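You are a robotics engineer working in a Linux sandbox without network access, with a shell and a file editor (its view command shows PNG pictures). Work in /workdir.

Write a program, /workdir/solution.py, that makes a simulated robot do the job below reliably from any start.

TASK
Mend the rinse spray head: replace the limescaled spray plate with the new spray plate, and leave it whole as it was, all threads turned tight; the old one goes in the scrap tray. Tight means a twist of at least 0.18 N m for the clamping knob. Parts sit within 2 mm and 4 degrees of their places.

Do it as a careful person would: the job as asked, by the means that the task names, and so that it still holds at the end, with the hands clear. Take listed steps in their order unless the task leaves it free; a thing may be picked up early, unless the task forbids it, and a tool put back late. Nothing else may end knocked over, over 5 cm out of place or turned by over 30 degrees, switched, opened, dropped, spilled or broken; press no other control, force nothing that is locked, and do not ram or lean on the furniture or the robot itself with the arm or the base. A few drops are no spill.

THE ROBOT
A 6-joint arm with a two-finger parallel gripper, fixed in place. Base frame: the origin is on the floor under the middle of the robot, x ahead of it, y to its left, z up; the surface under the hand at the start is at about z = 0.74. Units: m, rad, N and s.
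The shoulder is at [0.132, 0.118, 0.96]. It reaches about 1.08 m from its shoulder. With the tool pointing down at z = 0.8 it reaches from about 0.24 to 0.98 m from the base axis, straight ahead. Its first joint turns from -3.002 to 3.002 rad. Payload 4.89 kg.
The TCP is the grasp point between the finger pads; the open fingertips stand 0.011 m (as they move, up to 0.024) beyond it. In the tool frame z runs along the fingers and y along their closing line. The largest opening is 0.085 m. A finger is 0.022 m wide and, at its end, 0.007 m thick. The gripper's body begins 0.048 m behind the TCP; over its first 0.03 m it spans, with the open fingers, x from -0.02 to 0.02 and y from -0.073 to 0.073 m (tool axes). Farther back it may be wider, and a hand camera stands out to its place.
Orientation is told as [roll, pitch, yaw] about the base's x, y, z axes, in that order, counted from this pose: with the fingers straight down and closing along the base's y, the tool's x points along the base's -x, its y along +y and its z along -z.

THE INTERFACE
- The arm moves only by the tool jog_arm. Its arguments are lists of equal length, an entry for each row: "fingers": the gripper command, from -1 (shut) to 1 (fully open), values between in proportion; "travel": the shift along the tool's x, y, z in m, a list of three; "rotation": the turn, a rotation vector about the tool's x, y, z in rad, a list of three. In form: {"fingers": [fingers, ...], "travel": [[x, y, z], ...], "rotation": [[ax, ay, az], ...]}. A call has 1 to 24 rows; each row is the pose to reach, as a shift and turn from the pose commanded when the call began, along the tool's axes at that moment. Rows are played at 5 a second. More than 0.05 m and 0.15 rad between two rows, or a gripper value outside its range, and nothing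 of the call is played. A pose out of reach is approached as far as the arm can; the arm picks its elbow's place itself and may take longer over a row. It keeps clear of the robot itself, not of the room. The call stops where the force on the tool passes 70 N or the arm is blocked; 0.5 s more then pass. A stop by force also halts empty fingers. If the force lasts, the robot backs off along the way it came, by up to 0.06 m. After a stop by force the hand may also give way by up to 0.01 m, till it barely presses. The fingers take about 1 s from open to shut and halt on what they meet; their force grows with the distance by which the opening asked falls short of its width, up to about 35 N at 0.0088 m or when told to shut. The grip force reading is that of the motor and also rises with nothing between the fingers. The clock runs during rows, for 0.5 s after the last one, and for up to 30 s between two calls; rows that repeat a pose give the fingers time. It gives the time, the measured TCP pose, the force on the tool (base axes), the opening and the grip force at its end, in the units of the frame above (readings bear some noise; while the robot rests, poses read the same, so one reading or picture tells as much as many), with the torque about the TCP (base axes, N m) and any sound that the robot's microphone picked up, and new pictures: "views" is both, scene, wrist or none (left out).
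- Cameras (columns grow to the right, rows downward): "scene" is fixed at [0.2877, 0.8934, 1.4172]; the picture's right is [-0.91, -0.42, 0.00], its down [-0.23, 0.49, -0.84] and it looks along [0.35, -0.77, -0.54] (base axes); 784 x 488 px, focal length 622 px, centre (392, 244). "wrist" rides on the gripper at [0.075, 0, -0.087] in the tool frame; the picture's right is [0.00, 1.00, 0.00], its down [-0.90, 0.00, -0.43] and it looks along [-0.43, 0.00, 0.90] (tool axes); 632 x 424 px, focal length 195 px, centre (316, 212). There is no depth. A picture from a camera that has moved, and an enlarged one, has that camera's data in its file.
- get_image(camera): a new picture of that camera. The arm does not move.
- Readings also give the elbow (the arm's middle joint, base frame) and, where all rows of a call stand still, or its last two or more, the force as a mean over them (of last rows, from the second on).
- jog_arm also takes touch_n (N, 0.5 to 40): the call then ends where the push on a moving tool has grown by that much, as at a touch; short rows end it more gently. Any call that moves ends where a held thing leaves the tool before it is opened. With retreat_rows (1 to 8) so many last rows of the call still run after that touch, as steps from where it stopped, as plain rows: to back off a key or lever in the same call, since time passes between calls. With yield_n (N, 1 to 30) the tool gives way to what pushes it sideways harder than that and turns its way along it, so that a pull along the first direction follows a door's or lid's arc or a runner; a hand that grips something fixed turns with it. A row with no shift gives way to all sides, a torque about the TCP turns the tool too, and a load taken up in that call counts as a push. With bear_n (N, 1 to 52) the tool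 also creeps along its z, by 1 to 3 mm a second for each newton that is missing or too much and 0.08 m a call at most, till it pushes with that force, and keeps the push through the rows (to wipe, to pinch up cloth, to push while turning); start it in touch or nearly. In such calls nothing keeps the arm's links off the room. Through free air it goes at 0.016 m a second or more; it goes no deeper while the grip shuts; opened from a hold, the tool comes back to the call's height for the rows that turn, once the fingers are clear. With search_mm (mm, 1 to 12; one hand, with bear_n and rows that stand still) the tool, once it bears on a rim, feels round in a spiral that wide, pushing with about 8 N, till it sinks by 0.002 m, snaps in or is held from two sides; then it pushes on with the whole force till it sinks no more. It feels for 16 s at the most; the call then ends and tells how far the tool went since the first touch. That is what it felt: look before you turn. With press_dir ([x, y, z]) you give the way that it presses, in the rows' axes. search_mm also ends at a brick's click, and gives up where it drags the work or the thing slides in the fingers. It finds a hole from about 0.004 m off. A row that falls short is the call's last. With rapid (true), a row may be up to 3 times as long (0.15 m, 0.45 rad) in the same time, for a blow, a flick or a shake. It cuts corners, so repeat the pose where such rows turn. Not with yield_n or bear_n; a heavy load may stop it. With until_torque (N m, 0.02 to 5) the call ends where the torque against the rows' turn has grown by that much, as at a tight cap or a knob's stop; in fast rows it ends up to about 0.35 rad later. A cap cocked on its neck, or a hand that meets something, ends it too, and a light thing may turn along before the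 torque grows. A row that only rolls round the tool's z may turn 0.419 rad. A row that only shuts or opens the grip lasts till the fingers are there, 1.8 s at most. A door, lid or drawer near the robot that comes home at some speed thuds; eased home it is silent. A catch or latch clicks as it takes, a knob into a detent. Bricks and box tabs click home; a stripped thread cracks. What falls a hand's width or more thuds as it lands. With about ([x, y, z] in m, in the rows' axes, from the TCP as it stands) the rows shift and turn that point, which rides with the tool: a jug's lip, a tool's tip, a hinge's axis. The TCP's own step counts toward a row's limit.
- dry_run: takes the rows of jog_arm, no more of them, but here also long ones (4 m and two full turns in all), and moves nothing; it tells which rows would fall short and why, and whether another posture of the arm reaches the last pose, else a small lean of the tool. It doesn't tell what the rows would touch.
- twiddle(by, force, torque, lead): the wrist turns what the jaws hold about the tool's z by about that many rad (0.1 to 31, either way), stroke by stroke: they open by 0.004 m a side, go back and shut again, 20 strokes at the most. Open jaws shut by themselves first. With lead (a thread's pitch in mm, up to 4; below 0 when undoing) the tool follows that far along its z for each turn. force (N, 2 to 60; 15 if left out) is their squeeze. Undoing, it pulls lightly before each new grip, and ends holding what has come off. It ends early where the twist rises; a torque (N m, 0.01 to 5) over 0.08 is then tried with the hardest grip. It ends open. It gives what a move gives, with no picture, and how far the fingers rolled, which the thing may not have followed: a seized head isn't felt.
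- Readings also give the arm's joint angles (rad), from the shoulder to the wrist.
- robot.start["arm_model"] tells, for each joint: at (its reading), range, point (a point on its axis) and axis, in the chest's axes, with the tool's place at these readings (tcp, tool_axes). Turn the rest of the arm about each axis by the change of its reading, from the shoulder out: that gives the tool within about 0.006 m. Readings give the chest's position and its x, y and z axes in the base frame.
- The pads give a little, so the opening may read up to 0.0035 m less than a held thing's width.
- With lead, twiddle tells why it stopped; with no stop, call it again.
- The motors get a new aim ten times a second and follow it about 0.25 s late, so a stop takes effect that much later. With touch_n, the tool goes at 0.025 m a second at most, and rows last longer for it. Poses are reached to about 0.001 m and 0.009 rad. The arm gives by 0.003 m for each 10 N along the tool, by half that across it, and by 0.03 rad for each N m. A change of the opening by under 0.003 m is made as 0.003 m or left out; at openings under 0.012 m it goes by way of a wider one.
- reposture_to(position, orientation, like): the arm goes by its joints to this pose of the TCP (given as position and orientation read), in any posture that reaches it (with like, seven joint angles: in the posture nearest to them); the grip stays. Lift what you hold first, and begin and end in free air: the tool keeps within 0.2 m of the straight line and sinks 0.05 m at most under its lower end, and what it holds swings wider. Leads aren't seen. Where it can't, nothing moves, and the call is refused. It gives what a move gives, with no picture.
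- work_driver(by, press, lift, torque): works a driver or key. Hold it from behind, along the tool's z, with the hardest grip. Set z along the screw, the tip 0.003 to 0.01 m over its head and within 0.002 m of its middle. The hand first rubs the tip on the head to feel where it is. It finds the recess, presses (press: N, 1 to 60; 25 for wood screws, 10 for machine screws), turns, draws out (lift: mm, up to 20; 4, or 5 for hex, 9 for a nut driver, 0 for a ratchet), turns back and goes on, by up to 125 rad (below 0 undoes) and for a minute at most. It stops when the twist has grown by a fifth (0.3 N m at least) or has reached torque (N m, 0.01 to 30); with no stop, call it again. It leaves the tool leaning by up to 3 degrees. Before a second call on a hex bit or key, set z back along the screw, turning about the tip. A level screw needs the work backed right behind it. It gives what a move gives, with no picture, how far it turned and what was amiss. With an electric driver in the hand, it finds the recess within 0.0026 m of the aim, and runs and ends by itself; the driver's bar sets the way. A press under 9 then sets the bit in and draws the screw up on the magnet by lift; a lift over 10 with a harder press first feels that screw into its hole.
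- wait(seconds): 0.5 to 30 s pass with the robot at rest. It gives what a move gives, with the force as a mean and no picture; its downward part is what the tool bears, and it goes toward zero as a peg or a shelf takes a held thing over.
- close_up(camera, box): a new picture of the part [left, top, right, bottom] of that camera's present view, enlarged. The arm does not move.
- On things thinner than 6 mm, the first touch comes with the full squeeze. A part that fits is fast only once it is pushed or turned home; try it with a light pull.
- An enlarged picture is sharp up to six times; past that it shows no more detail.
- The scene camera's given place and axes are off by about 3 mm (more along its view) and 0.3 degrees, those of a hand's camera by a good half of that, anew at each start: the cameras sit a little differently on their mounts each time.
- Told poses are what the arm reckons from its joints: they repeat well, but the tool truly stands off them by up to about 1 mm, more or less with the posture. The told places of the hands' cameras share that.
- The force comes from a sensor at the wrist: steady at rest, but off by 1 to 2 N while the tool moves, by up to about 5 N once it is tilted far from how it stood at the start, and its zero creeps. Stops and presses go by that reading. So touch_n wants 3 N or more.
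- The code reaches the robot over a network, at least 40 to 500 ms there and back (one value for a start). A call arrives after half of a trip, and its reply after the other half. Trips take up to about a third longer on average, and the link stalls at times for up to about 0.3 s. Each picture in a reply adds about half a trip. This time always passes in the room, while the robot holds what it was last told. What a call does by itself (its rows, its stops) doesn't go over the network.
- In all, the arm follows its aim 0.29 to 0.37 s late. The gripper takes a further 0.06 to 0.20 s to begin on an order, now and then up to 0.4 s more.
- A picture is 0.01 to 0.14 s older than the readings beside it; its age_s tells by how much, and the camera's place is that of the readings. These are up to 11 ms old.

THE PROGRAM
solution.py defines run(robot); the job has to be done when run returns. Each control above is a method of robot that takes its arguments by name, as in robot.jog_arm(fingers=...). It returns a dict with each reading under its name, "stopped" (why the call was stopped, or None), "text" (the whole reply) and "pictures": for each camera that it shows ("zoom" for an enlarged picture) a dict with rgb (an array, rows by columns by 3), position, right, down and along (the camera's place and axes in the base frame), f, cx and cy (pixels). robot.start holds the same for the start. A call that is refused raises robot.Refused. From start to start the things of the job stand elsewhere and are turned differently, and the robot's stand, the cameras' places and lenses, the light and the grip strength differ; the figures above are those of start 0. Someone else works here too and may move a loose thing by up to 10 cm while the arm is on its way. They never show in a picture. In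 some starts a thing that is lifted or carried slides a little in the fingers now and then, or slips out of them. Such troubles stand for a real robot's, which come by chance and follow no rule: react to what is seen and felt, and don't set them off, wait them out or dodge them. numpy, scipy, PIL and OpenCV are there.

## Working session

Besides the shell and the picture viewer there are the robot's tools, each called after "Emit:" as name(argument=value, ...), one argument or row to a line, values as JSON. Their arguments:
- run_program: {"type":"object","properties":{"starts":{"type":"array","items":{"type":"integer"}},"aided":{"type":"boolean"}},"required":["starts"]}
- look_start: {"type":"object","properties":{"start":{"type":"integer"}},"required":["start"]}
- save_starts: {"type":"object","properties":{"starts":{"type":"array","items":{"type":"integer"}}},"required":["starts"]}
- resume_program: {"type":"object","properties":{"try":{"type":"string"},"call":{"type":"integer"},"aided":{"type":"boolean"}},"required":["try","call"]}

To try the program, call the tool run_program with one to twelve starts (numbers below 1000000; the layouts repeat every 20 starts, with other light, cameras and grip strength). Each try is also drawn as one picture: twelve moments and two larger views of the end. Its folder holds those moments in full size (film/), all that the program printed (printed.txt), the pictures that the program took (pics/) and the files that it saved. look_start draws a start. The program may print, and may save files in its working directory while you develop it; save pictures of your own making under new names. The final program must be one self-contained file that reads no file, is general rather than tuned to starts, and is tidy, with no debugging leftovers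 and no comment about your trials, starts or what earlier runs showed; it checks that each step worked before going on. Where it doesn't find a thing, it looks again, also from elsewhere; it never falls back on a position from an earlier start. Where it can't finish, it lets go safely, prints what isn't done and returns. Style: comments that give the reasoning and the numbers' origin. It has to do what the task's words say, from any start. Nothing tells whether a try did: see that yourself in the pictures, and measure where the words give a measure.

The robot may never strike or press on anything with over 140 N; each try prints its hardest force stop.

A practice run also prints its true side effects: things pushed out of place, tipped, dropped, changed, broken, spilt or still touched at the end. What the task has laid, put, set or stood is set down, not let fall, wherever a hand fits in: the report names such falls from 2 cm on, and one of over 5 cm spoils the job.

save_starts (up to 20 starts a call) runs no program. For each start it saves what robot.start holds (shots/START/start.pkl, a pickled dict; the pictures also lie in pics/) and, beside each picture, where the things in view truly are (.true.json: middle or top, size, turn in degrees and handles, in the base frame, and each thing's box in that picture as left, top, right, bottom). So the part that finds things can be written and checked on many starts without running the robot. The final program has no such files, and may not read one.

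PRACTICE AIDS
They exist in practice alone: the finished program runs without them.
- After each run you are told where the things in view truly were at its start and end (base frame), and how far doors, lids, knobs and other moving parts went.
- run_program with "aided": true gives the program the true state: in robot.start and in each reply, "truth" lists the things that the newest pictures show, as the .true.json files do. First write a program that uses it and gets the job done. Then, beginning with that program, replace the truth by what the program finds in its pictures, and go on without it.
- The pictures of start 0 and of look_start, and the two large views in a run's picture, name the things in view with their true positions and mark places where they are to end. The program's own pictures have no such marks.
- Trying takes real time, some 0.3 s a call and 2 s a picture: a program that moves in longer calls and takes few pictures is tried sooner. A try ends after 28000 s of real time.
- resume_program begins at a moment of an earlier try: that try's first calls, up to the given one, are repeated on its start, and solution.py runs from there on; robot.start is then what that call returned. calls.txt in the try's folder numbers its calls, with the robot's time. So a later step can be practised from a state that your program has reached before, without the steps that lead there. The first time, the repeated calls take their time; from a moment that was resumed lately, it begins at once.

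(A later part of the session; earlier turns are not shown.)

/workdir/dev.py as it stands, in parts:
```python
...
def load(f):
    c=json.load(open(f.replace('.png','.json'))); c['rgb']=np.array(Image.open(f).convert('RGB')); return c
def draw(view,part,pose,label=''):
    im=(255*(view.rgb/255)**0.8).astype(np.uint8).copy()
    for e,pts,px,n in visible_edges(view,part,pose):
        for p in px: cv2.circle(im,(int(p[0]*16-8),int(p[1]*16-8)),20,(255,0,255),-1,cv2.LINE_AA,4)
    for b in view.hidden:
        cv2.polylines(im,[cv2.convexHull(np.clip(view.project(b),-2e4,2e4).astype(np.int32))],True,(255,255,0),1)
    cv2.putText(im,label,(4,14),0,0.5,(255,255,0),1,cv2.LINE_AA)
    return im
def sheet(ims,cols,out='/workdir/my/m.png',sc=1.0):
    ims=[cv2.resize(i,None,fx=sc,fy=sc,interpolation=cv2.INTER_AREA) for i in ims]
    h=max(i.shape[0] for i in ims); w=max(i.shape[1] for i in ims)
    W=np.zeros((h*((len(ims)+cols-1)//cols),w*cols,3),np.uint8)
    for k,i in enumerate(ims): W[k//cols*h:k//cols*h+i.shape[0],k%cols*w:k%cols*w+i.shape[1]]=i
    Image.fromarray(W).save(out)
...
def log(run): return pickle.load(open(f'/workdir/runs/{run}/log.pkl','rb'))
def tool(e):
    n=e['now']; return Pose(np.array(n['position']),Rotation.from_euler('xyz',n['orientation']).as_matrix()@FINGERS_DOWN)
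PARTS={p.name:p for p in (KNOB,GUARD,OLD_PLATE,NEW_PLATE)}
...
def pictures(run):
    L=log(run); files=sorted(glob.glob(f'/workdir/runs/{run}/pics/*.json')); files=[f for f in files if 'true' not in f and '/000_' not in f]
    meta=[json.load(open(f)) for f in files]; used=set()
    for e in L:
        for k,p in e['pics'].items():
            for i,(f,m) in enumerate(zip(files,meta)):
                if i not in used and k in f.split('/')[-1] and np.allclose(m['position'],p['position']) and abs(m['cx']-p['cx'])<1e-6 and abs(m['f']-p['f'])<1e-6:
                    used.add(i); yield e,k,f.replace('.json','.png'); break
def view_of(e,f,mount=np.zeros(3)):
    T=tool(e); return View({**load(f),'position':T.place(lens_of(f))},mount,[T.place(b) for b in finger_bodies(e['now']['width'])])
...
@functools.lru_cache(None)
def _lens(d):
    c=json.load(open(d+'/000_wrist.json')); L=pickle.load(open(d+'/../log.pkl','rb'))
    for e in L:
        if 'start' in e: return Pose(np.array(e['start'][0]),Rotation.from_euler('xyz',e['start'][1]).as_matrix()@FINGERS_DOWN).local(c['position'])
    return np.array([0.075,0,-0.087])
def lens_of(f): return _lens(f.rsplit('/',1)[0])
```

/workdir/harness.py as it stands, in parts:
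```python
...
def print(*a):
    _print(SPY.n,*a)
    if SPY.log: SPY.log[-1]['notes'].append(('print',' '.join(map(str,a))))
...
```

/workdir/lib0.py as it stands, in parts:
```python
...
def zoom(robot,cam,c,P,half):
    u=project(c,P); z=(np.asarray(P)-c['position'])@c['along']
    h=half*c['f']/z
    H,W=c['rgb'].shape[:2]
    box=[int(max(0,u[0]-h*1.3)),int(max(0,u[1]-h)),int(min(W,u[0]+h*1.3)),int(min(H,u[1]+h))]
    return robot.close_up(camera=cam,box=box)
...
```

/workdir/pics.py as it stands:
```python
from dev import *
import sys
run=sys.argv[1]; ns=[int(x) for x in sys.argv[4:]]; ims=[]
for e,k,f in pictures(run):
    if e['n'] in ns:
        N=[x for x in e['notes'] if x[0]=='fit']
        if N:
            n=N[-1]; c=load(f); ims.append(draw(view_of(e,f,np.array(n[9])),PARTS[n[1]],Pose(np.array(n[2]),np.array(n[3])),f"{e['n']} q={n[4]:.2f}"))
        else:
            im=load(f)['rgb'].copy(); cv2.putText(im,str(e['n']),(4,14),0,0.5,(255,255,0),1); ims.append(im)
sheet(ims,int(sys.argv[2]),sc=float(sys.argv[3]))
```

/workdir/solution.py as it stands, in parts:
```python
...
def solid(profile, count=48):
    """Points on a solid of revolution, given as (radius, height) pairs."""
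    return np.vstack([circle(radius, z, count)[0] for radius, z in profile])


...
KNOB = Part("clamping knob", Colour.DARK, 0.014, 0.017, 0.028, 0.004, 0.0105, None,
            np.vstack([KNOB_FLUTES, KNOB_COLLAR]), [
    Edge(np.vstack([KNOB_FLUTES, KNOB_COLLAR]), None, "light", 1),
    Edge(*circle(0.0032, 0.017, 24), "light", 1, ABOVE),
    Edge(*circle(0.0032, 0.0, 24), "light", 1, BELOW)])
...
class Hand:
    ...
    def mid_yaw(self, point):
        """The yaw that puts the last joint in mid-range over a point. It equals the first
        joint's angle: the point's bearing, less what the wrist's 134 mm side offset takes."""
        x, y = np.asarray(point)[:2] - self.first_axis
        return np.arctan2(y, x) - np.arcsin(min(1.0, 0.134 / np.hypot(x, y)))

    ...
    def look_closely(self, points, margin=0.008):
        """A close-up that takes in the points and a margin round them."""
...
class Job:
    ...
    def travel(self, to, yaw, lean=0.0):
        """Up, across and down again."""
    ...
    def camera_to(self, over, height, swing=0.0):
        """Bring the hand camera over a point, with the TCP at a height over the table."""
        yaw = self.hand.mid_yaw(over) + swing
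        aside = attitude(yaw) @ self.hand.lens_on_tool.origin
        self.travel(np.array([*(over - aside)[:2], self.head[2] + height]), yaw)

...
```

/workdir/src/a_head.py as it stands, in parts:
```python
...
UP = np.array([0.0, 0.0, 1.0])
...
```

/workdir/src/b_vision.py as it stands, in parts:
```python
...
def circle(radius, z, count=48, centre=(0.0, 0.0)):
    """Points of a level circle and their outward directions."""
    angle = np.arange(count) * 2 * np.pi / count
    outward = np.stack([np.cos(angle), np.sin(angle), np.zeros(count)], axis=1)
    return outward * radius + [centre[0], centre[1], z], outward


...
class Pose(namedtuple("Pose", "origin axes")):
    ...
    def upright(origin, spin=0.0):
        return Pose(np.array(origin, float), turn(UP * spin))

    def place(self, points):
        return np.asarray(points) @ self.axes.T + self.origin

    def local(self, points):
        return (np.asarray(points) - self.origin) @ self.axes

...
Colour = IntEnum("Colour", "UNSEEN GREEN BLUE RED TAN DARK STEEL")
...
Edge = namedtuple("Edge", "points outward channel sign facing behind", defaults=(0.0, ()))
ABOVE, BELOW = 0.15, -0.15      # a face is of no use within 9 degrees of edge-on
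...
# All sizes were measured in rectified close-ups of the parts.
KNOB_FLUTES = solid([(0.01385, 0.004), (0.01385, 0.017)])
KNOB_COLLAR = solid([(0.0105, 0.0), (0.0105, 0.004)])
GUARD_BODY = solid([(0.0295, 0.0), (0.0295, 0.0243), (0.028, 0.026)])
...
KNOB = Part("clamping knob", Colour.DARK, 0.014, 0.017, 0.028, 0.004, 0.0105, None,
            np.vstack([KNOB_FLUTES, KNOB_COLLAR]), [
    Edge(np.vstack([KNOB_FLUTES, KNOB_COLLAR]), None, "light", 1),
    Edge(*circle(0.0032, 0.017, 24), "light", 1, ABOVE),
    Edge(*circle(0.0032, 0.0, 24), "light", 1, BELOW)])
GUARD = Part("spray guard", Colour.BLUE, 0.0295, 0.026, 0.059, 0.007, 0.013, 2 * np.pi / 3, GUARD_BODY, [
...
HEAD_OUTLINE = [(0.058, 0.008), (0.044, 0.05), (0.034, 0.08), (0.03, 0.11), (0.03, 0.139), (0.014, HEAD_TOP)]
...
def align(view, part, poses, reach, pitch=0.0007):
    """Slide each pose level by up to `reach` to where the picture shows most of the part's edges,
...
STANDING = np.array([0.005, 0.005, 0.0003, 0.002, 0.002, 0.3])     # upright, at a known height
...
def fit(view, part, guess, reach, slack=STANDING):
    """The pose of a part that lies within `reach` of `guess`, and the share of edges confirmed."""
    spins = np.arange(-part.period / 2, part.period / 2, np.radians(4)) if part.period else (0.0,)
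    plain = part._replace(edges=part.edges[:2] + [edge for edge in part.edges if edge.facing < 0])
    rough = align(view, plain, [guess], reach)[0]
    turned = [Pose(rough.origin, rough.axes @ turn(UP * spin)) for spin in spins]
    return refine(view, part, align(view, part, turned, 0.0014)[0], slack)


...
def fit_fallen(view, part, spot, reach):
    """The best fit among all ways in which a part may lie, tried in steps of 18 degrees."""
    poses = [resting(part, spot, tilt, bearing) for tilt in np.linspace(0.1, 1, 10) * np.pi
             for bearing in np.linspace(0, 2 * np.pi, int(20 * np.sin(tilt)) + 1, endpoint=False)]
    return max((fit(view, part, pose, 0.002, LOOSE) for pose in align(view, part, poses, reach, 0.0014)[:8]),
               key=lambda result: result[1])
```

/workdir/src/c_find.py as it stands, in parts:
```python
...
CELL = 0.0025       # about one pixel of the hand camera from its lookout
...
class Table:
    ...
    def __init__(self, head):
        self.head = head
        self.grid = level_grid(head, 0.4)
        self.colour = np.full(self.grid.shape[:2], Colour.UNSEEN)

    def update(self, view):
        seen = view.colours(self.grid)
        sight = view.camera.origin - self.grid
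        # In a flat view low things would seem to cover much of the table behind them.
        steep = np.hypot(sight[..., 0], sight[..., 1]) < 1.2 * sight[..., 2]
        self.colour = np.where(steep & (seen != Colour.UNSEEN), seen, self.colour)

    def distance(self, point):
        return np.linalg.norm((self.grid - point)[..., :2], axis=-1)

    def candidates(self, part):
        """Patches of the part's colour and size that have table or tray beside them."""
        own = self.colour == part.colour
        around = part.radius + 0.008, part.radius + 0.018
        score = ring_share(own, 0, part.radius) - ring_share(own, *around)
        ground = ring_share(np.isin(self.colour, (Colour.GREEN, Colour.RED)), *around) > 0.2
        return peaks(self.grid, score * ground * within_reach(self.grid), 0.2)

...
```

Emit:
run_program(
  starts=[100],
  aided=true,
)

```text
start 100: the program crashed; ended at 468 s after 246 calls; force stops 0; side effects: none; picture: runs/015_start100/film.png
truly, at the start (base frame, m): new spray plate middle [0.511, 0.362, 0.748], turned -74.0 degrees; spray guard middle [0.595, 0.305, 0.866], turned -90.0 degrees; clamping knob middle [0.595, 0.305, 0.887], turned -90.0 degrees; limescaled spray plate middle [0.595, 0.305, 0.863], turned -90.0 degrees; scrap tray top [0.743, 0.29, 0.744], turned 88.0 degrees
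truly, at the end (base frame, m): new spray plate middle [0.511, 0.362, 0.748], turned -74.0 degrees; spray guard middle [0.595, 0.305, 0.866], turned -90.0 degrees; clamping knob middle [0.477, 0.262, 0.754], turned 163.0 degrees; limescaled spray plate middle [0.595, 0.305, 0.863], turned -90.0 degrees; scrap tray top [0.743, 0.29, 0.744], turned 88.0 degrees; scrap tray middle [0.743, 0.29, 0.752], turned 88.0 degrees
86 plan 0.07465023667497911 -0.050000000000000044 0.02
110 {'name': 'clamping knob', 'centre': [0.474, 0.255, 0.748], 'size': [0.028, 0.028, 0.017], 'yaw': -167.0, 'tilt': 0, 'foot_top_z': [0.74, 0.757]}
119 plan 0.273619571765087 -0.050000000000000044 0.02
143 {'name': 'clamping knob', 'centre': [0.593, 0.175, 0.748], 'size': [0.028, 0.028, 0.017], 'yaw': 169.0, 'tilt': 0, 'foot_top_z': [0.74, 0.757]}
152 The clamping knob lies tilted by 175 degrees; setting it up.
Traceback (most recent call last):
  File "solution.py", line 1291, in run
    try: _run(spy)
         ~~~~^^^^^
  File "solution.py", line 1325, in _run
    job.persist(lambda: job.pick(KNOB)); job.park()
    ~~~~~~~~~~~^^^^^^^^^^^^^^^^^^^^^^^^
  File "solution.py", line 1196, in persist
    return step()
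  File "solution.py", line 1325, in <lambda>
    job.persist(lambda: job.pick(KNOB)); job.park()
                        ~~~~~~~~^^^^^^
  File "solution.py", line 938, in pick
    pose = self.find(part)
  File "solution.py", line 842, in find
    raise Failure(f"the {part.name} was not found")
<run_path>.Failure: the clamping knob was not found
```

```bash
cd /workdir && python rep.py f 015_start100 | sed -n '13,200p' | cut -c1-150 | head -70; sed -i "s/if x\[0\]=='fit'\]/if x[0] in('fit','fallen')]/" pics.py
```

```text
18 prepare/measure_head spray gu fit q=0.97 err [0.  0.2 0. ] tilt 0.0/0 spin 0 inhand [-0.  -2.7 72. ]
72 park/set_down/measure_grip clamping fit q=0.87 err [ 0.  -0.3 -0.8] tilt 0.3/0 spin 0 inhand [ 0.1 -0.1 28.1]
   plan 72 clamp [0.   0.   0.02 1.  ]
77 park/set_down/measure_grip clamping fit q=0.96 err [-0.6  0.4  0.1] tilt 1.0/0 spin 0 inhand [-0.  -0.4 28.4]
83 park/set_down/measure clamping fit q=0.85 err [ 0.2 -0.7 -0.5] tilt 0.0/0 spin 0 inhand [ -1.    0.2 205.7]
   plan 83 clamp [0.   0.   0.02 1.  ]
86 find/inspect/measure clamping fit q=0.86 err [ 0.2 -0.8 -0.5] tilt 1.0/0 spin 0 inhand [  0.3  -0.8 205.6]
86 find/inspect/measure clamping fallen q=0.96 err [ 1.  -0.6 -6.2] tilt 175.0/0 spin 0 inhand [  1.9  -0.5 183. ]
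   plan 86 clamp [ 0.   -0.05  0.02 11.  ]
   >> 86 plan 0.07465023667497911 -0.050000000000000044 0.02
89 grasp/measure clamping fit q=0.95 err [ 1.1 -0.4 -5. ] tilt 172.4/0 spin 0 inhand [-0.4  0.3 50.5]
   plan 94 clamp [ 0.    -0.18   0.013  1.   ]
   >> 110 {'name': 'clamping knob', 'centre': [0.474, 0.255, 0.748], 'size': [0.028, 0.028, 0.017], 'yaw': -167.0, 'tilt': 0, 'foot_top_z': [0.74, 0.7
   plan 115 clamp [0.   0.   0.02 1.  ]
119 find/inspect/measure clamping fit q=0.90 err [-0.4  0.5 -0.5] tilt 0.0/0 spin 0 inhand [ -4.7   2.4 206. ]
119 find/inspect/measure clamping fallen q=0.98 err [ 0.5  0.4 -6.3] tilt 174.8/0 spin 0 inhand [ -3.    2.3 183.2]
   plan 119 clamp [ 0.   -0.05  0.02 11.  ]
   >> 119 plan 0.273619571765087 -0.050000000000000044 0.02
122 grasp/measure clamping fit q=0.96 err [ 0.7  0.5 -5.1] tilt 172.3/0 spin 0 inhand [-0.7  0.1 50.1]
   plan 127 clamp [ 0.    -0.181  0.02   1.   ]
   >> 143 {'name': 'clamping knob', 'centre': [0.593, 0.175, 0.748], 'size': [0.028, 0.028, 0.017], 'yaw': 169.0, 'tilt': 0, 'foot_top_z': [0.74, 0.75
   plan 148 clamp [0.   0.   0.02 1.  ]
152 find/inspect/measure clamping fit q=0.90 err [-0.7  0.  -0.5] tilt 0.0/0 spin 0 inhand [  1.    5.  206.2]
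152 find/inspect/measure clamping fallen q=0.98 err [ 0.4  0.  -7.2] tilt 175.4/0 spin 0 inhand [  2.8   4.9 182.6]
   >> 152 The clamping knob lies tilted by 175 degrees; setting it up.
   plan 152 clamp [ 0.   -0.65  0.02 11.  ]
155 pick/grasp/measure clamping fit q=0.80 err [ 2.4 -0.  -4.7] tilt 178.8/0 spin 0 inhand [-25.9  -0.2  45.8]
160 park/set_down/measure_grip clamping fit q=0.60 err [ 2.6  0.  -3.1] tilt 175.0/0 spin 0 inhand [-0.7  0.  15.2]
   plan 160 clamp [1.   0.7  0.02 1.  ]
164 park/set_down/measure_grip clamping fit q=0.51 err [ 1.5 -1.  -1.9] tilt 97.0/78 spin 0 inhand [ 0.4  1.7 16.5]
   plan 174 clamp [-1.2    0.    -0.023  1.   ]
178 find/inspect/measure clamping fit q=0.24 err [-78.6 119.6   5.2] tilt 0.0/90 spin 0 inhand [ -7.4  -5.2 206. ]
178 find/inspect/measure clamping fallen q=0.50 err [-87.5 127.6   5. ] tilt 105.2/90 spin 0 inhand [-24.5   3.3 195.1]
   plan 178 clamp [-2.4    0.    -0.024  1.   ]
181 find/inspect/measure clamping fit q=0.28 err [59.2 91.7  5.7] tilt 0.0/90 spin 0 inhand [ -3.9  14.9 205.6]
181 find/inspect/measure clamping fallen q=0.47 err [50.5 93.6  9.2] tilt 109.9/90 spin 0 inhand [-19.2  21.2 197.8]
   plan 181 clamp [ 1.8    0.    -0.024  1.   ]
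185 find/inspect/measure clamping fit q=0.29 err [   5.2 -125.     5.6] tilt 0.0/90 spin 0 inhand [ 11.8  -4.8 205.4]
185 find/inspect/measure clamping fallen q=0.43 err [   6.  -124.    -7.9] tilt 169.5/90 spin 0 inhand [ 11.4  -2.9 175. ]
   plan 190 clamp [ 0.6    0.    -0.022  1.   ]
194 find/inspect/measure clamping fit q=0.24 err [-151.7  -69.     4.5] tilt 0.0/90 spin 0 inhand [ -8.6  -1.  205.5]
194 find/inspect/measure clamping fallen q=0.41 err [-146.3  -70.4  -11.9] tilt 106.2/90 spin 0 inhand [  4.9  -3.2 178.3]
   plan 194 clamp [-2.2    0.    -0.023  1.   ]
197 find/inspect/measure clamping fit q=0.23 err [38.3 87.   5.7] tilt 0.0/90 spin 0 inhand [ -7.7  -4.1 205.8]
197 find/inspect/measure clamping fallen q=0.42 err [ 54.7  68.5 -12. ] tilt 107.2/90 spin 0 inhand [  6.  -30.3 177. ]
   plan 197 clamp [-1.2    0.    -0.021  1.   ]
200 find/inspect/measure clamping fit q=0.28 err [-77.9 120.9   5.2] tilt 0.0/90 spin 0 inhand [ -5.1  -2.7 206.1]
200 find/inspect/measure clamping fallen q=0.50 err [-88.7 128.1   6.9] tilt 109.5/90 spin 0 inhand [-23.9   4.4 196.5]
   plan 205 clamp [-2.4    0.    -0.022  1.   ]
210 find/inspect/measure clamping fit q=0.19 err [66.6 84.4  5.3] tilt 0.0/90 spin 0 inhand [  5.2  10.4 205.8]
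210 find/inspect/measure clamping fallen q=0.43 err [56.9 80.  -7.5] tilt 85.1/90 spin 0 inhand [ -3.3  14.3 185.2]
   plan 210 clamp [-1.2    0.    -0.022  1.   ]
213 find/inspect/measure clamping fit q=0.25 err [-76.2 109.6   4.5] tilt 0.0/90 spin 0 inhand [ -5.6 -11.5 205.5]
213 find/inspect/measure clamping fallen q=0.43 err [-75.  124.  -10.9] tilt 86.9/90 spin 0 inhand [ -6.4  -5.4 182. ]
   plan 213 clamp [ 0.6    0.    -0.024  1.   ]
216 find/inspect/measure clamping fit q=0.29 err [-151.6  -71.3    4.8] tilt 0.0/90 spin 0 inhand [-10.4  -3.3 206. ]
216 find/inspect/measure clamping fallen q=0.41 err [-147.6  -72.6   -7.3] tilt 107.1/90 spin 0 inhand [  1.7  -6.5 183. ]
   plan 221 clamp [ 0.6    0.    -0.024  1.   ]
225 find/inspect/measure clamping fit q=0.32 err [-155.4  -69.7    5.3] tilt 0.0/90 spin 0 inhand [-13.3   0.4 205.8]
225 find/inspect/measure clamping fallen q=0.39 err [-154.   -68.5    5.5] tilt 105.9/90 spin 0 inhand [ -3.7   0.6 195.1]
   plan 225 clamp [ 1.8    0.    -0.023  1.   ]
228 find/inspect/measure clamping fit q=0.23 err [  -6.1 -125.8    5.8] tilt 0.0/90 spin 0 inhand [  2.6  -7.7 205.6]
228 find/inspect/measure clamping fallen q=0.44 err [ -21.3 -109.8   -0. ] tilt 108.5/90 spin 0 inhand [-20.1  11.1 188.6]
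   plan 228 clamp [ 0.6    0.    -0.025  1.   ]
231 find/inspect/measure clamping fit q=0.21 err [-65.8 -69.1   5.1] tilt 0.0/90 spin 0 inhand [  5.9  -6.1 205.9]
231 find/inspect/measure clamping fallen q=0.47 err [-60.3 -65.9 -10.2] tilt 96.0/90 spin 0 inhand [  5.7  -9.1 181.2]
   plan 236 clamp [-1.2    0.    -0.024  1.   ]
240 find/inspect/measure clamping fit q=0.28 err [-81.4 120.2   5.7] tilt 0.0/90 spin 0 inhand [-11.    0.8 205.8]
240 find/inspect/measure clamping fallen q=0.39 err [-75.6 115.6  -6.7] tilt 86.2/90 spin 0 inhand [ -3.2 -12.  185.5]
   plan 240 clamp [ 0.6    0.    -0.026  1.   ]
```

```bash
cd /workdir && python pics.py 015_start100 2 1.0 155 160 164 169 172 174
```

```text
(no output)
```

View /workdir/my/m.png

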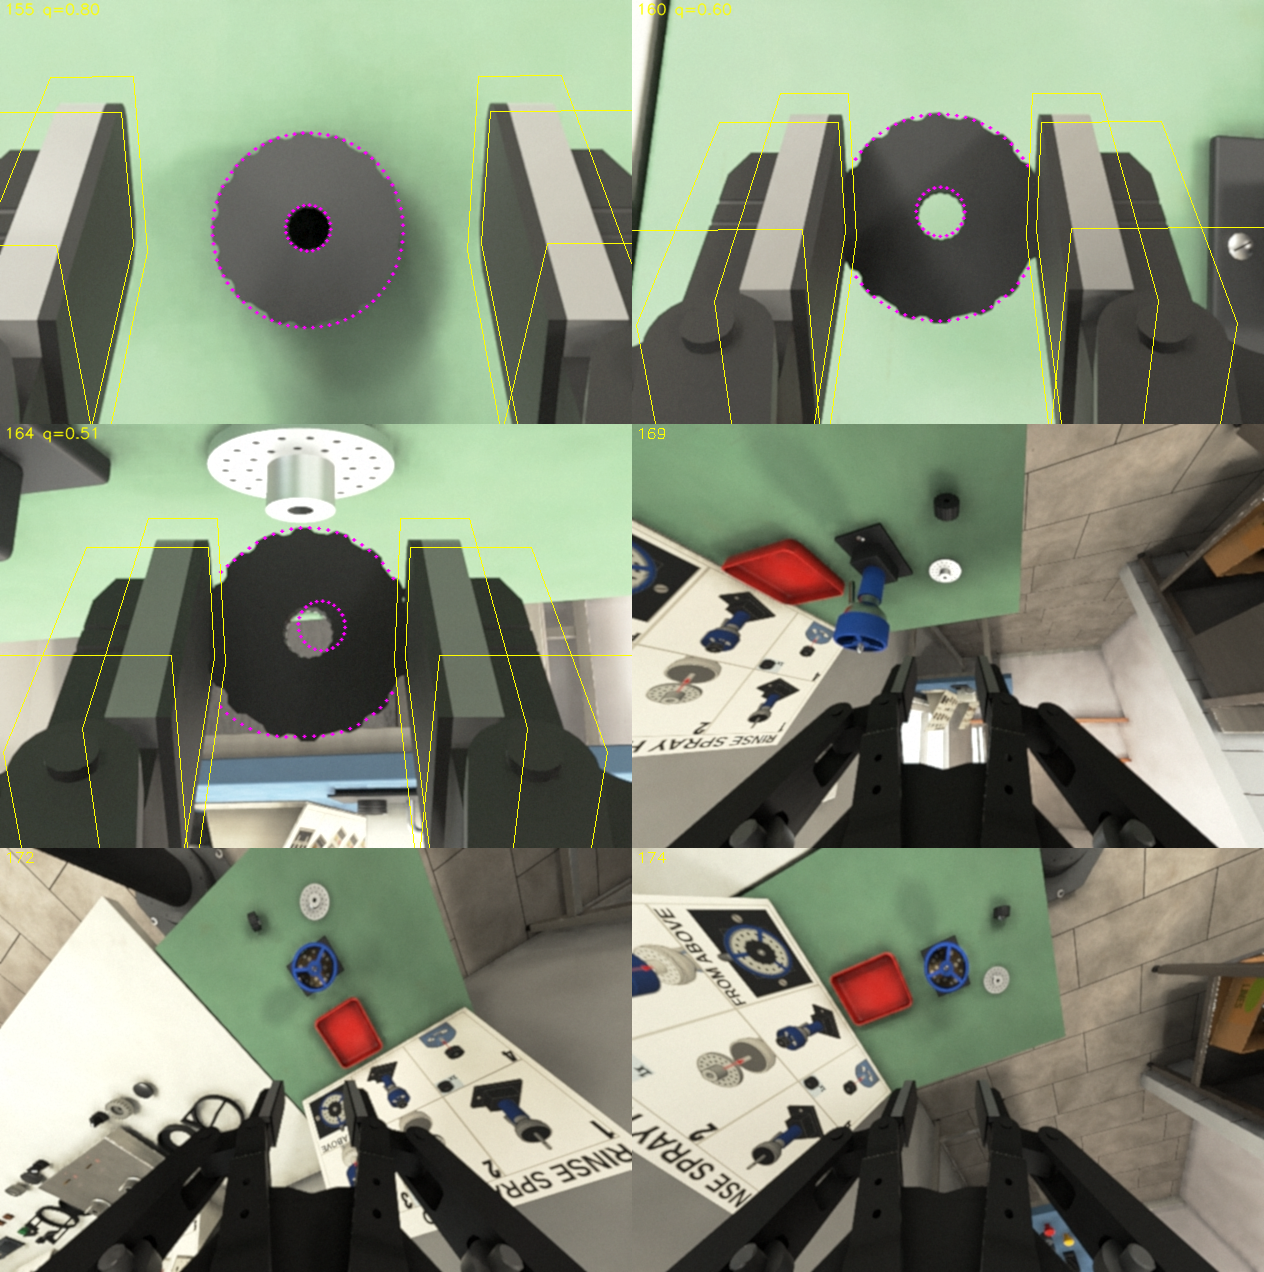

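```bash
cd /workdir && cat > exp4.py <<'E'

LIMIT=60
def _run(spy):
    r=spy.get_image(camera='wrist'); spy.start={**spy.start,'pictures':r['pictures']}
    job=Job(spy); job.head=np.array([0.595,0.305,0.74]); h=job.hand
    c=np.array(spy.truth[KNOB.name]['centre']); print(spy.truth[KNOB.name])
    for sw in (-2.1,-0.55,1.0,2.6):
        for z in (0.206,0.07):
            job.travel(np.array([*c[:2],0.74+z]),h.mid_yaw(c)+sw); h.look_closely(c+solid([(0.012,-0.01),(0.012,0.01)]))
    job.camera_to(c,0.08,0.0); h.look_closely(c+solid([(0.012,-0.01),(0.012,0.01)]))
E
cat src/*.py harness.py exp4.py > solution.py
```

```text
(no output)
```

Emit:
resume_program(
  try="015_start100",
  call=174,
  aided=true,
)

```text
start 100: the program ran to its end; ended at 356 s after 30 calls; force stops 0; side effects: none; picture: runs/016_start100/film.png
truly, at the start (base frame, m): new spray plate middle [0.511, 0.362, 0.748], turned -74.0 degrees; spray guard middle [0.595, 0.305, 0.866], turned -90.0 degrees; clamping knob middle [0.595, 0.305, 0.887], turned -90.0 degrees; limescaled spray plate middle [0.595, 0.305, 0.863], turned -90.0 degrees; scrap tray top [0.743, 0.29, 0.744], turned 88.0 degrees
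truly, at the end (base frame, m): new spray plate middle [0.511, 0.362, 0.748], turned -74.0 degrees; spray guard middle [0.595, 0.305, 0.866], turned -90.0 degrees; clamping knob middle [0.477, 0.262, 0.754], turned 163.0 degrees; limescaled spray plate middle [0.595, 0.305, 0.863], turned -90.0 degrees; scrap tray top [0.743, 0.29, 0.744], turned 88.0 degrees; scrap tray middle [0.743, 0.29, 0.752], turned 88.0 degrees; spray head leaflet middle [0.929, 0.309, 0.873], turned -90.0 degrees
1 {'name': 'clamping knob', 'centre': [0.477, 0.262, 0.754], 'size': [0.028, 0.028, 0.017], 'yaw': 163.0, 'tilt': 90, 'foot_top_z': [0.737, 0.771]}
```

```bash
cd /workdir && python - <<'E'
from dev import *
fs=sorted(glob.glob('runs/016_start100/pics/*zoom.png')); print(fs[-9:])
sheet([(255*(np.array(Image.open(f).convert('RGB'))/255)**0.6).astype(np.uint8)[40:384,140:492] for f in fs[-9:]],5,sc=0.9)
E
```

```text
['runs/016_start100/pics/216_zoom.png', 'runs/016_start100/pics/219_zoom.png', 'runs/016_start100/pics/222_zoom.png', 'runs/016_start100/pics/225_zoom.png', 'runs/016_start100/pics/229_zoom.png', 'runs/016_start100/pics/232_zoom.png', 'runs/016_start100/pics/235_zoom.png', 'runs/016_start100/pics/238_zoom.png', 'runs/016_start100/pics/243_zoom.png']
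```

View /workdir/my/m.png

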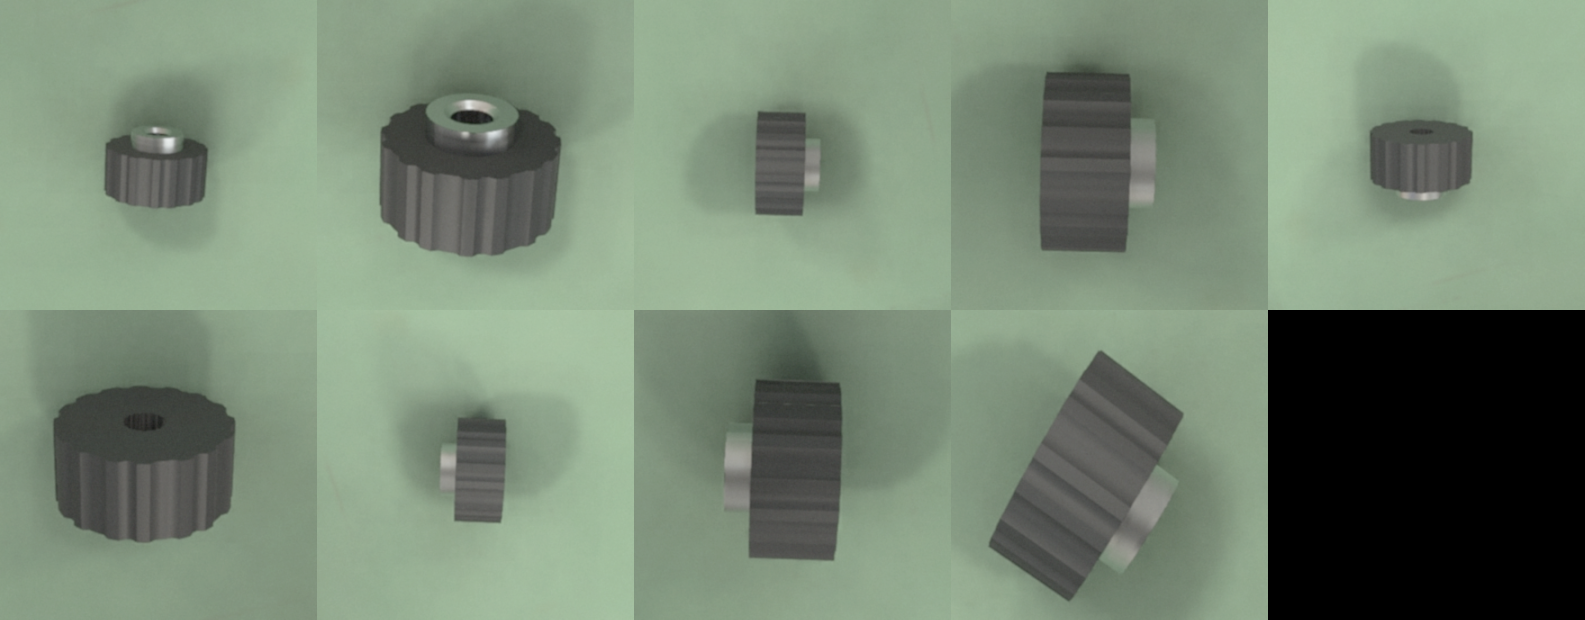

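```bash
cd /workdir && python - <<'E'
p='src/b_vision.py'; s=open(p).read()
s=s.replace('''KNOB_FLUTES = solid([(0.01385, 0.004), (0.01385, 0.017)])
KNOB_COLLAR = solid([(0.0105, 0.0), (0.0105, 0.004)])''','''KNOB_FLUTES = solid([(0.01385, 0.0043), (0.01385, 0.017)])
KNOB_BUSH = solid([(0.007, 0.0), (0.007, 0.0043)])      # of bright steel''')
s=s.replace('''            np.vstack([KNOB_FLUTES, KNOB_COLLAR]), [
    Edge(np.vstack([KNOB_FLUTES, KNOB_COLLAR]), None, "light", 1),
    Edge(*circle(0.0032, 0.017, 24), "light", 1, ABOVE),
    Edge(*circle(0.0032, 0.0, 24), "light", 1, BELOW)])''','''            np.vstack([KNOB_FLUTES, KNOB_BUSH]), [
    Edge(KNOB_FLUTES, None, "light", 1, behind=(KNOB_BUSH,)),
    Edge(*circle(0.0032, 0.017, 24), "light", 1, ABOVE),
    Edge(KNOB_BUSH, None, "green", 1, behind=(KNOB_FLUTES,)),
    Edge(*circle(0.007, 0.0, 48), "light", -1, -0.7)])''')
s=s.replace('''    plain = part._replace(edges=part.edges[:2] + [edge for edge in part.edges if edge.facing < 0])
    rough = align(view, plain, [guess], reach)[0]
''','''    rings = part._replace(edges=part.edges[:2] + [edge for edge in part.edges[2:] if edge.facing <= 0])
    rough = align(view, rings, [guess], reach)[0]
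''')
open(p,'w').write(s)
p='src/c_find.py'; s=open(p).read()
s=s.replace('''        self.colour = np.full(self.grid.shape[:2], Colour.UNSEEN)
''','''        self.colour = np.full(self.grid.shape[:2], Colour.UNSEEN)
        self.foot = self.distance(head) < HEAD_OUTLINE[0][0] + CELL     # until seen to be table
''').replace('''seen, self.colour)
''','''seen, self.colour)
        self.foot &= self.colour != Colour.GREEN
''').replace("own = self.colour == part.colour","own = (self.colour == part.colour) & ~self.foot")
open(p,'w').write(s)
E
cat > fal.py <<'E'
from dev import *
import sys
from multiprocessing import Pool
def jobs(run,tags=('inspect/measure',),only=None):
    for e,k,f in pictures(run):
        if k!='zoom': continue
        N=[x for x in e['notes'] if x[0]=='fit']
        if N and e['tag'].endswith(tags): p=PARTS[N[0][1]]; mount=np.array(N[0][9]); g=np.array(N[0][5])
        elif only and not N: p=only; mount=np.zeros(3); g=np.array([*e['truth'][p.name]['centre'][:2],0.74])
        else: continue
        x=e['truth'].get(p.name)
        if x and 'centre' in x: yield (run,e,f,p.name,mount,g)
def one(j):
    run,e,f,name,mount,g=j; p=PARTS[name]; v=view_of(e,f,mount); x=e['truth'][name]
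    t=time.time(); a,qa=fit(v,p,Pose.upright(g),0.012,STANDING); b,qb=fit_fallen(v,p,g,0.012); t=time.time()-t
    there=np.linalg.norm(np.array(x['centre'])[:2]-g[:2])<0.025
    w=b if qb>qa+0.05 else a
    err=(w.place(UP*p.height/2)-x['centre'])*1000
    return dict(run=run,n=e['n'],name=name[:5],tilt=x['tilt'],there=there,qa=qa,qb=qb,tb=np.degrees(b.tilt),bear=np.degrees(np.arctan2(b.axes[1,2],b.axes[0,2])),err=err,t=t,im=draw(v,p,w,f"{e['n']} {qa:.2f}/{qb:.2f} t{np.degrees(w.tilt):.0f}/{x['tilt']}"))
def show(R):
    for r in R: print(r['run'],r['n'],r['name'],'true',r['tilt'],'' if r['there'] else 'ABSENT',f"up {r['qa']:.2f} fallen {r['qb']:.2f} tilt {r['tb']:.0f} bearing {r['bear']:.0f}",r['err'].round(1) if r['there'] else '',f"{r['t']:.1f}s")
def summary(R):
    for nm in sorted({r['name'] for r in R}):
        U=[r for r in R if r['name']==nm and r['there'] and r['tilt']<5]
        if U: print(nm,len(U),'upright q min',round(min(r['qa'] for r in U),2),'margins over really fallen',np.sort([round(r['qa']-r['qb'],2) for r in U if r['tb']>17])[:6],'slightly tilted wins',[(round(r['qa'],2),round(r['qb'],2),round(r['tb'])) for r in U if r['tb']<=17 and r['qb']>r['qa']+0.05])
        A=[max(r['qa'],r['qb']) for r in R if r['name']==nm and not r['there']]
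        if A: print('   absent max',np.sort(A)[::-1][:5].round(2))
if __name__=='__main__':
    J=list(jobs('016_start100',(),KNOB))[-9:]+[j for j in jobs('011_start116') if j[1]['n']>100]+[j for j in jobs('010_start3') if j[1]['n']>125]
    R=Pool(2).map(one,J); show(R); sheet([r['im'] for r in R if r['there']],5,sc=0.5)
E
time python fal.py
```

```text
multiprocessing.pool.RemoteTraceback: 
"""
Traceback (most recent call last):
  File "/workdir/fal.py", line 14, in one
    run,e,f,name,mount,g=j; p=PARTS[name]; v=view_of(e,f,mount); x=e['truth'][name]
                                             ~~~~~~~^^^^^^^^^^^
  File "/workdir/dev.py", line 47, in view_of
    T=tool(e); return View({**load(f),'position':T.place(lens_of(f))},mount,[T.place(b) for b in finger_bodies(e['now']['width'])])
                                                         ~~~~~~~^^^
  File "/workdir/dev.py", line 58, in lens_of
    def lens_of(f): return _lens(f.rsplit('/',1)[0])
                           ~~~~~^^^^^^^^^^^^^^^^^^^^
  File "/workdir/dev.py", line 54, in _lens
    c=json.load(open(d+'/000_wrist.json')); L=pickle.load(open(d+'/../log.pkl','rb'))
                ~~~~^^^^^^^^^^^^^^^^^^^^^
FileNotFoundError: [Errno 2] No such file or directory: '/workdir/runs/016_start100/pics/000_wrist.json'
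"""

The above exception was the direct cause of the following exception:

Traceback (most recent call last):
  File "/workdir/fal.py", line 30, in <module>
    R=Pool(2).map(one,J); show(R); sheet([r['im'] for r in R if r['there']],5,sc=0.5)
FileNotFoundError: [Errno 2] No such file or directory: '/workdir/runs/016_start100/pics/000_wrist.json'

real	0m33.530s
user	1m2.802s
sys	0m0.559s
```

View /workdir/my/m.png

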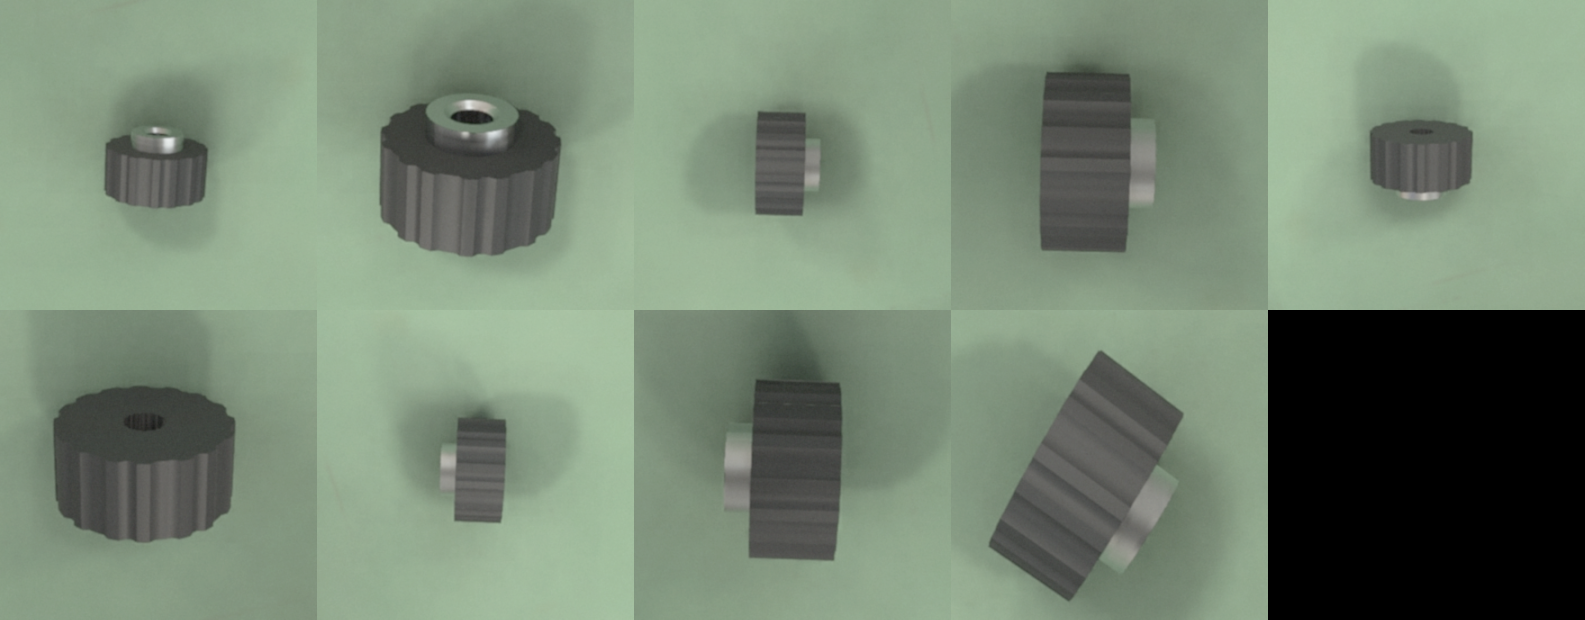

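```bash
cd /workdir && python - <<'E'
p='dev.py'; s=open(p).read()
s=s.replace("def _lens(d):\n","def _lens(d):\n    import os\n    if not os.path.exists(d+'/000_wrist.json'):\n        e=pickle.load(open(d+'/../log.pkl','rb'))[0]; return tool(e).local(e['pics']['wrist']['position'])\n")
open(p,'w').write(s)
E
time python fal.py
```

```text
016_start100 5 clamp true 90  up 0.30 fallen 0.65 tilt 90 bearing -107 [-1.6 -0.7 -0.1] 3.8s
016_start100 8 clamp true 90  up 0.34 fallen 0.75 tilt 98 bearing -107 [-1.1  1.4  1.3] 4.1s
016_start100 11 clamp true 90  up 0.21 fallen 0.75 tilt 91 bearing -107 [ 1.5 -2.3 -1.4] 3.7s
016_start100 14 clamp true 90  up 0.20 fallen 0.79 tilt 89 bearing -107 [ 0.9 -2.3 -0.2] 3.8s
016_start100 17 clamp true 90  up 0.24 fallen 0.80 tilt 118 bearing -107 [2.8 0.8 0.5] 3.7s
016_start100 20 clamp true 90  up 0.33 fallen 1.00 tilt 90 bearing -107 [ 2.7  0.8 -0.5] 3.9s
016_start100 23 clamp true 90  up 0.22 fallen 0.76 tilt 90 bearing -107 [-0.1  2.   0.7] 4.4s
016_start100 26 clamp true 90  up 0.20 fallen 0.88 tilt 86 bearing -105 [-0.5  1.9 -1. ] 3.6s
016_start100 30 clamp true 90  up 0.36 fallen 0.60 tilt 128 bearing 166 [6.7 2.5 4.2] 3.8s
011_start116 106 spray true 180  up 0.37 fallen 0.97 tilt 179 bearing -1 [-0.8 -0.7  1.8] 7.3s
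011_start116 109 spray true 180 ABSENT up 0.15 fallen 0.38 tilt 92 bearing -105  6.8s
011_start116 118 spray true 180  up 0.38 fallen 0.98 tilt 179 bearing 48 [-0.3 -1.   1.2] 8.2s
011_start116 127 spray true 180  up 0.36 fallen 0.97 tilt 179 bearing 16 [-0.8 -0.5  1.3] 5.4s
011_start116 130 spray true 180 ABSENT up 0.13 fallen 0.31 tilt 71 bearing -131  6.7s
011_start116 139 spray true 180  up 0.43 fallen 0.96 tilt 179 bearing -8 [-0.8 -0.3  1.2] 8.1s
011_start116 148 spray true 180  up 0.32 fallen 0.97 tilt 179 bearing -6 [-0.6 -0.5  2.2] 8.0s
010_start3 132 limes true 143  up 0.30 fallen 0.90 tilt 143 bearing 137 [ 0.8 -0.4  1.7] 4.3s
010_start3 135 limes true 143 ABSENT up 0.16 fallen 0.43 tilt 175 bearing -75  4.9s
010_start3 144 limes true 143  up 0.16 fallen 0.89 tilt 143 bearing 137 [-0.9  0.3  2. ] 4.2s
010_start3 153 limes true 143  up 0.26 fallen 0.89 tilt 143 bearing 137 [ 0.6 -1.   2.1] 3.4s
010_start3 163 limes true 143  up 0.23 fallen 0.88 tilt 143 bearing 137 [ 0.7 -0.8  2.4] 3.5s
010_start3 173 limes true 143  up 0.17 fallen 0.89 tilt 143 bearing 137 [-1.1 -0.1  2.7] 4.4s
real	0m58.159s
user	1m51.743s
sys	0m0.675s
```

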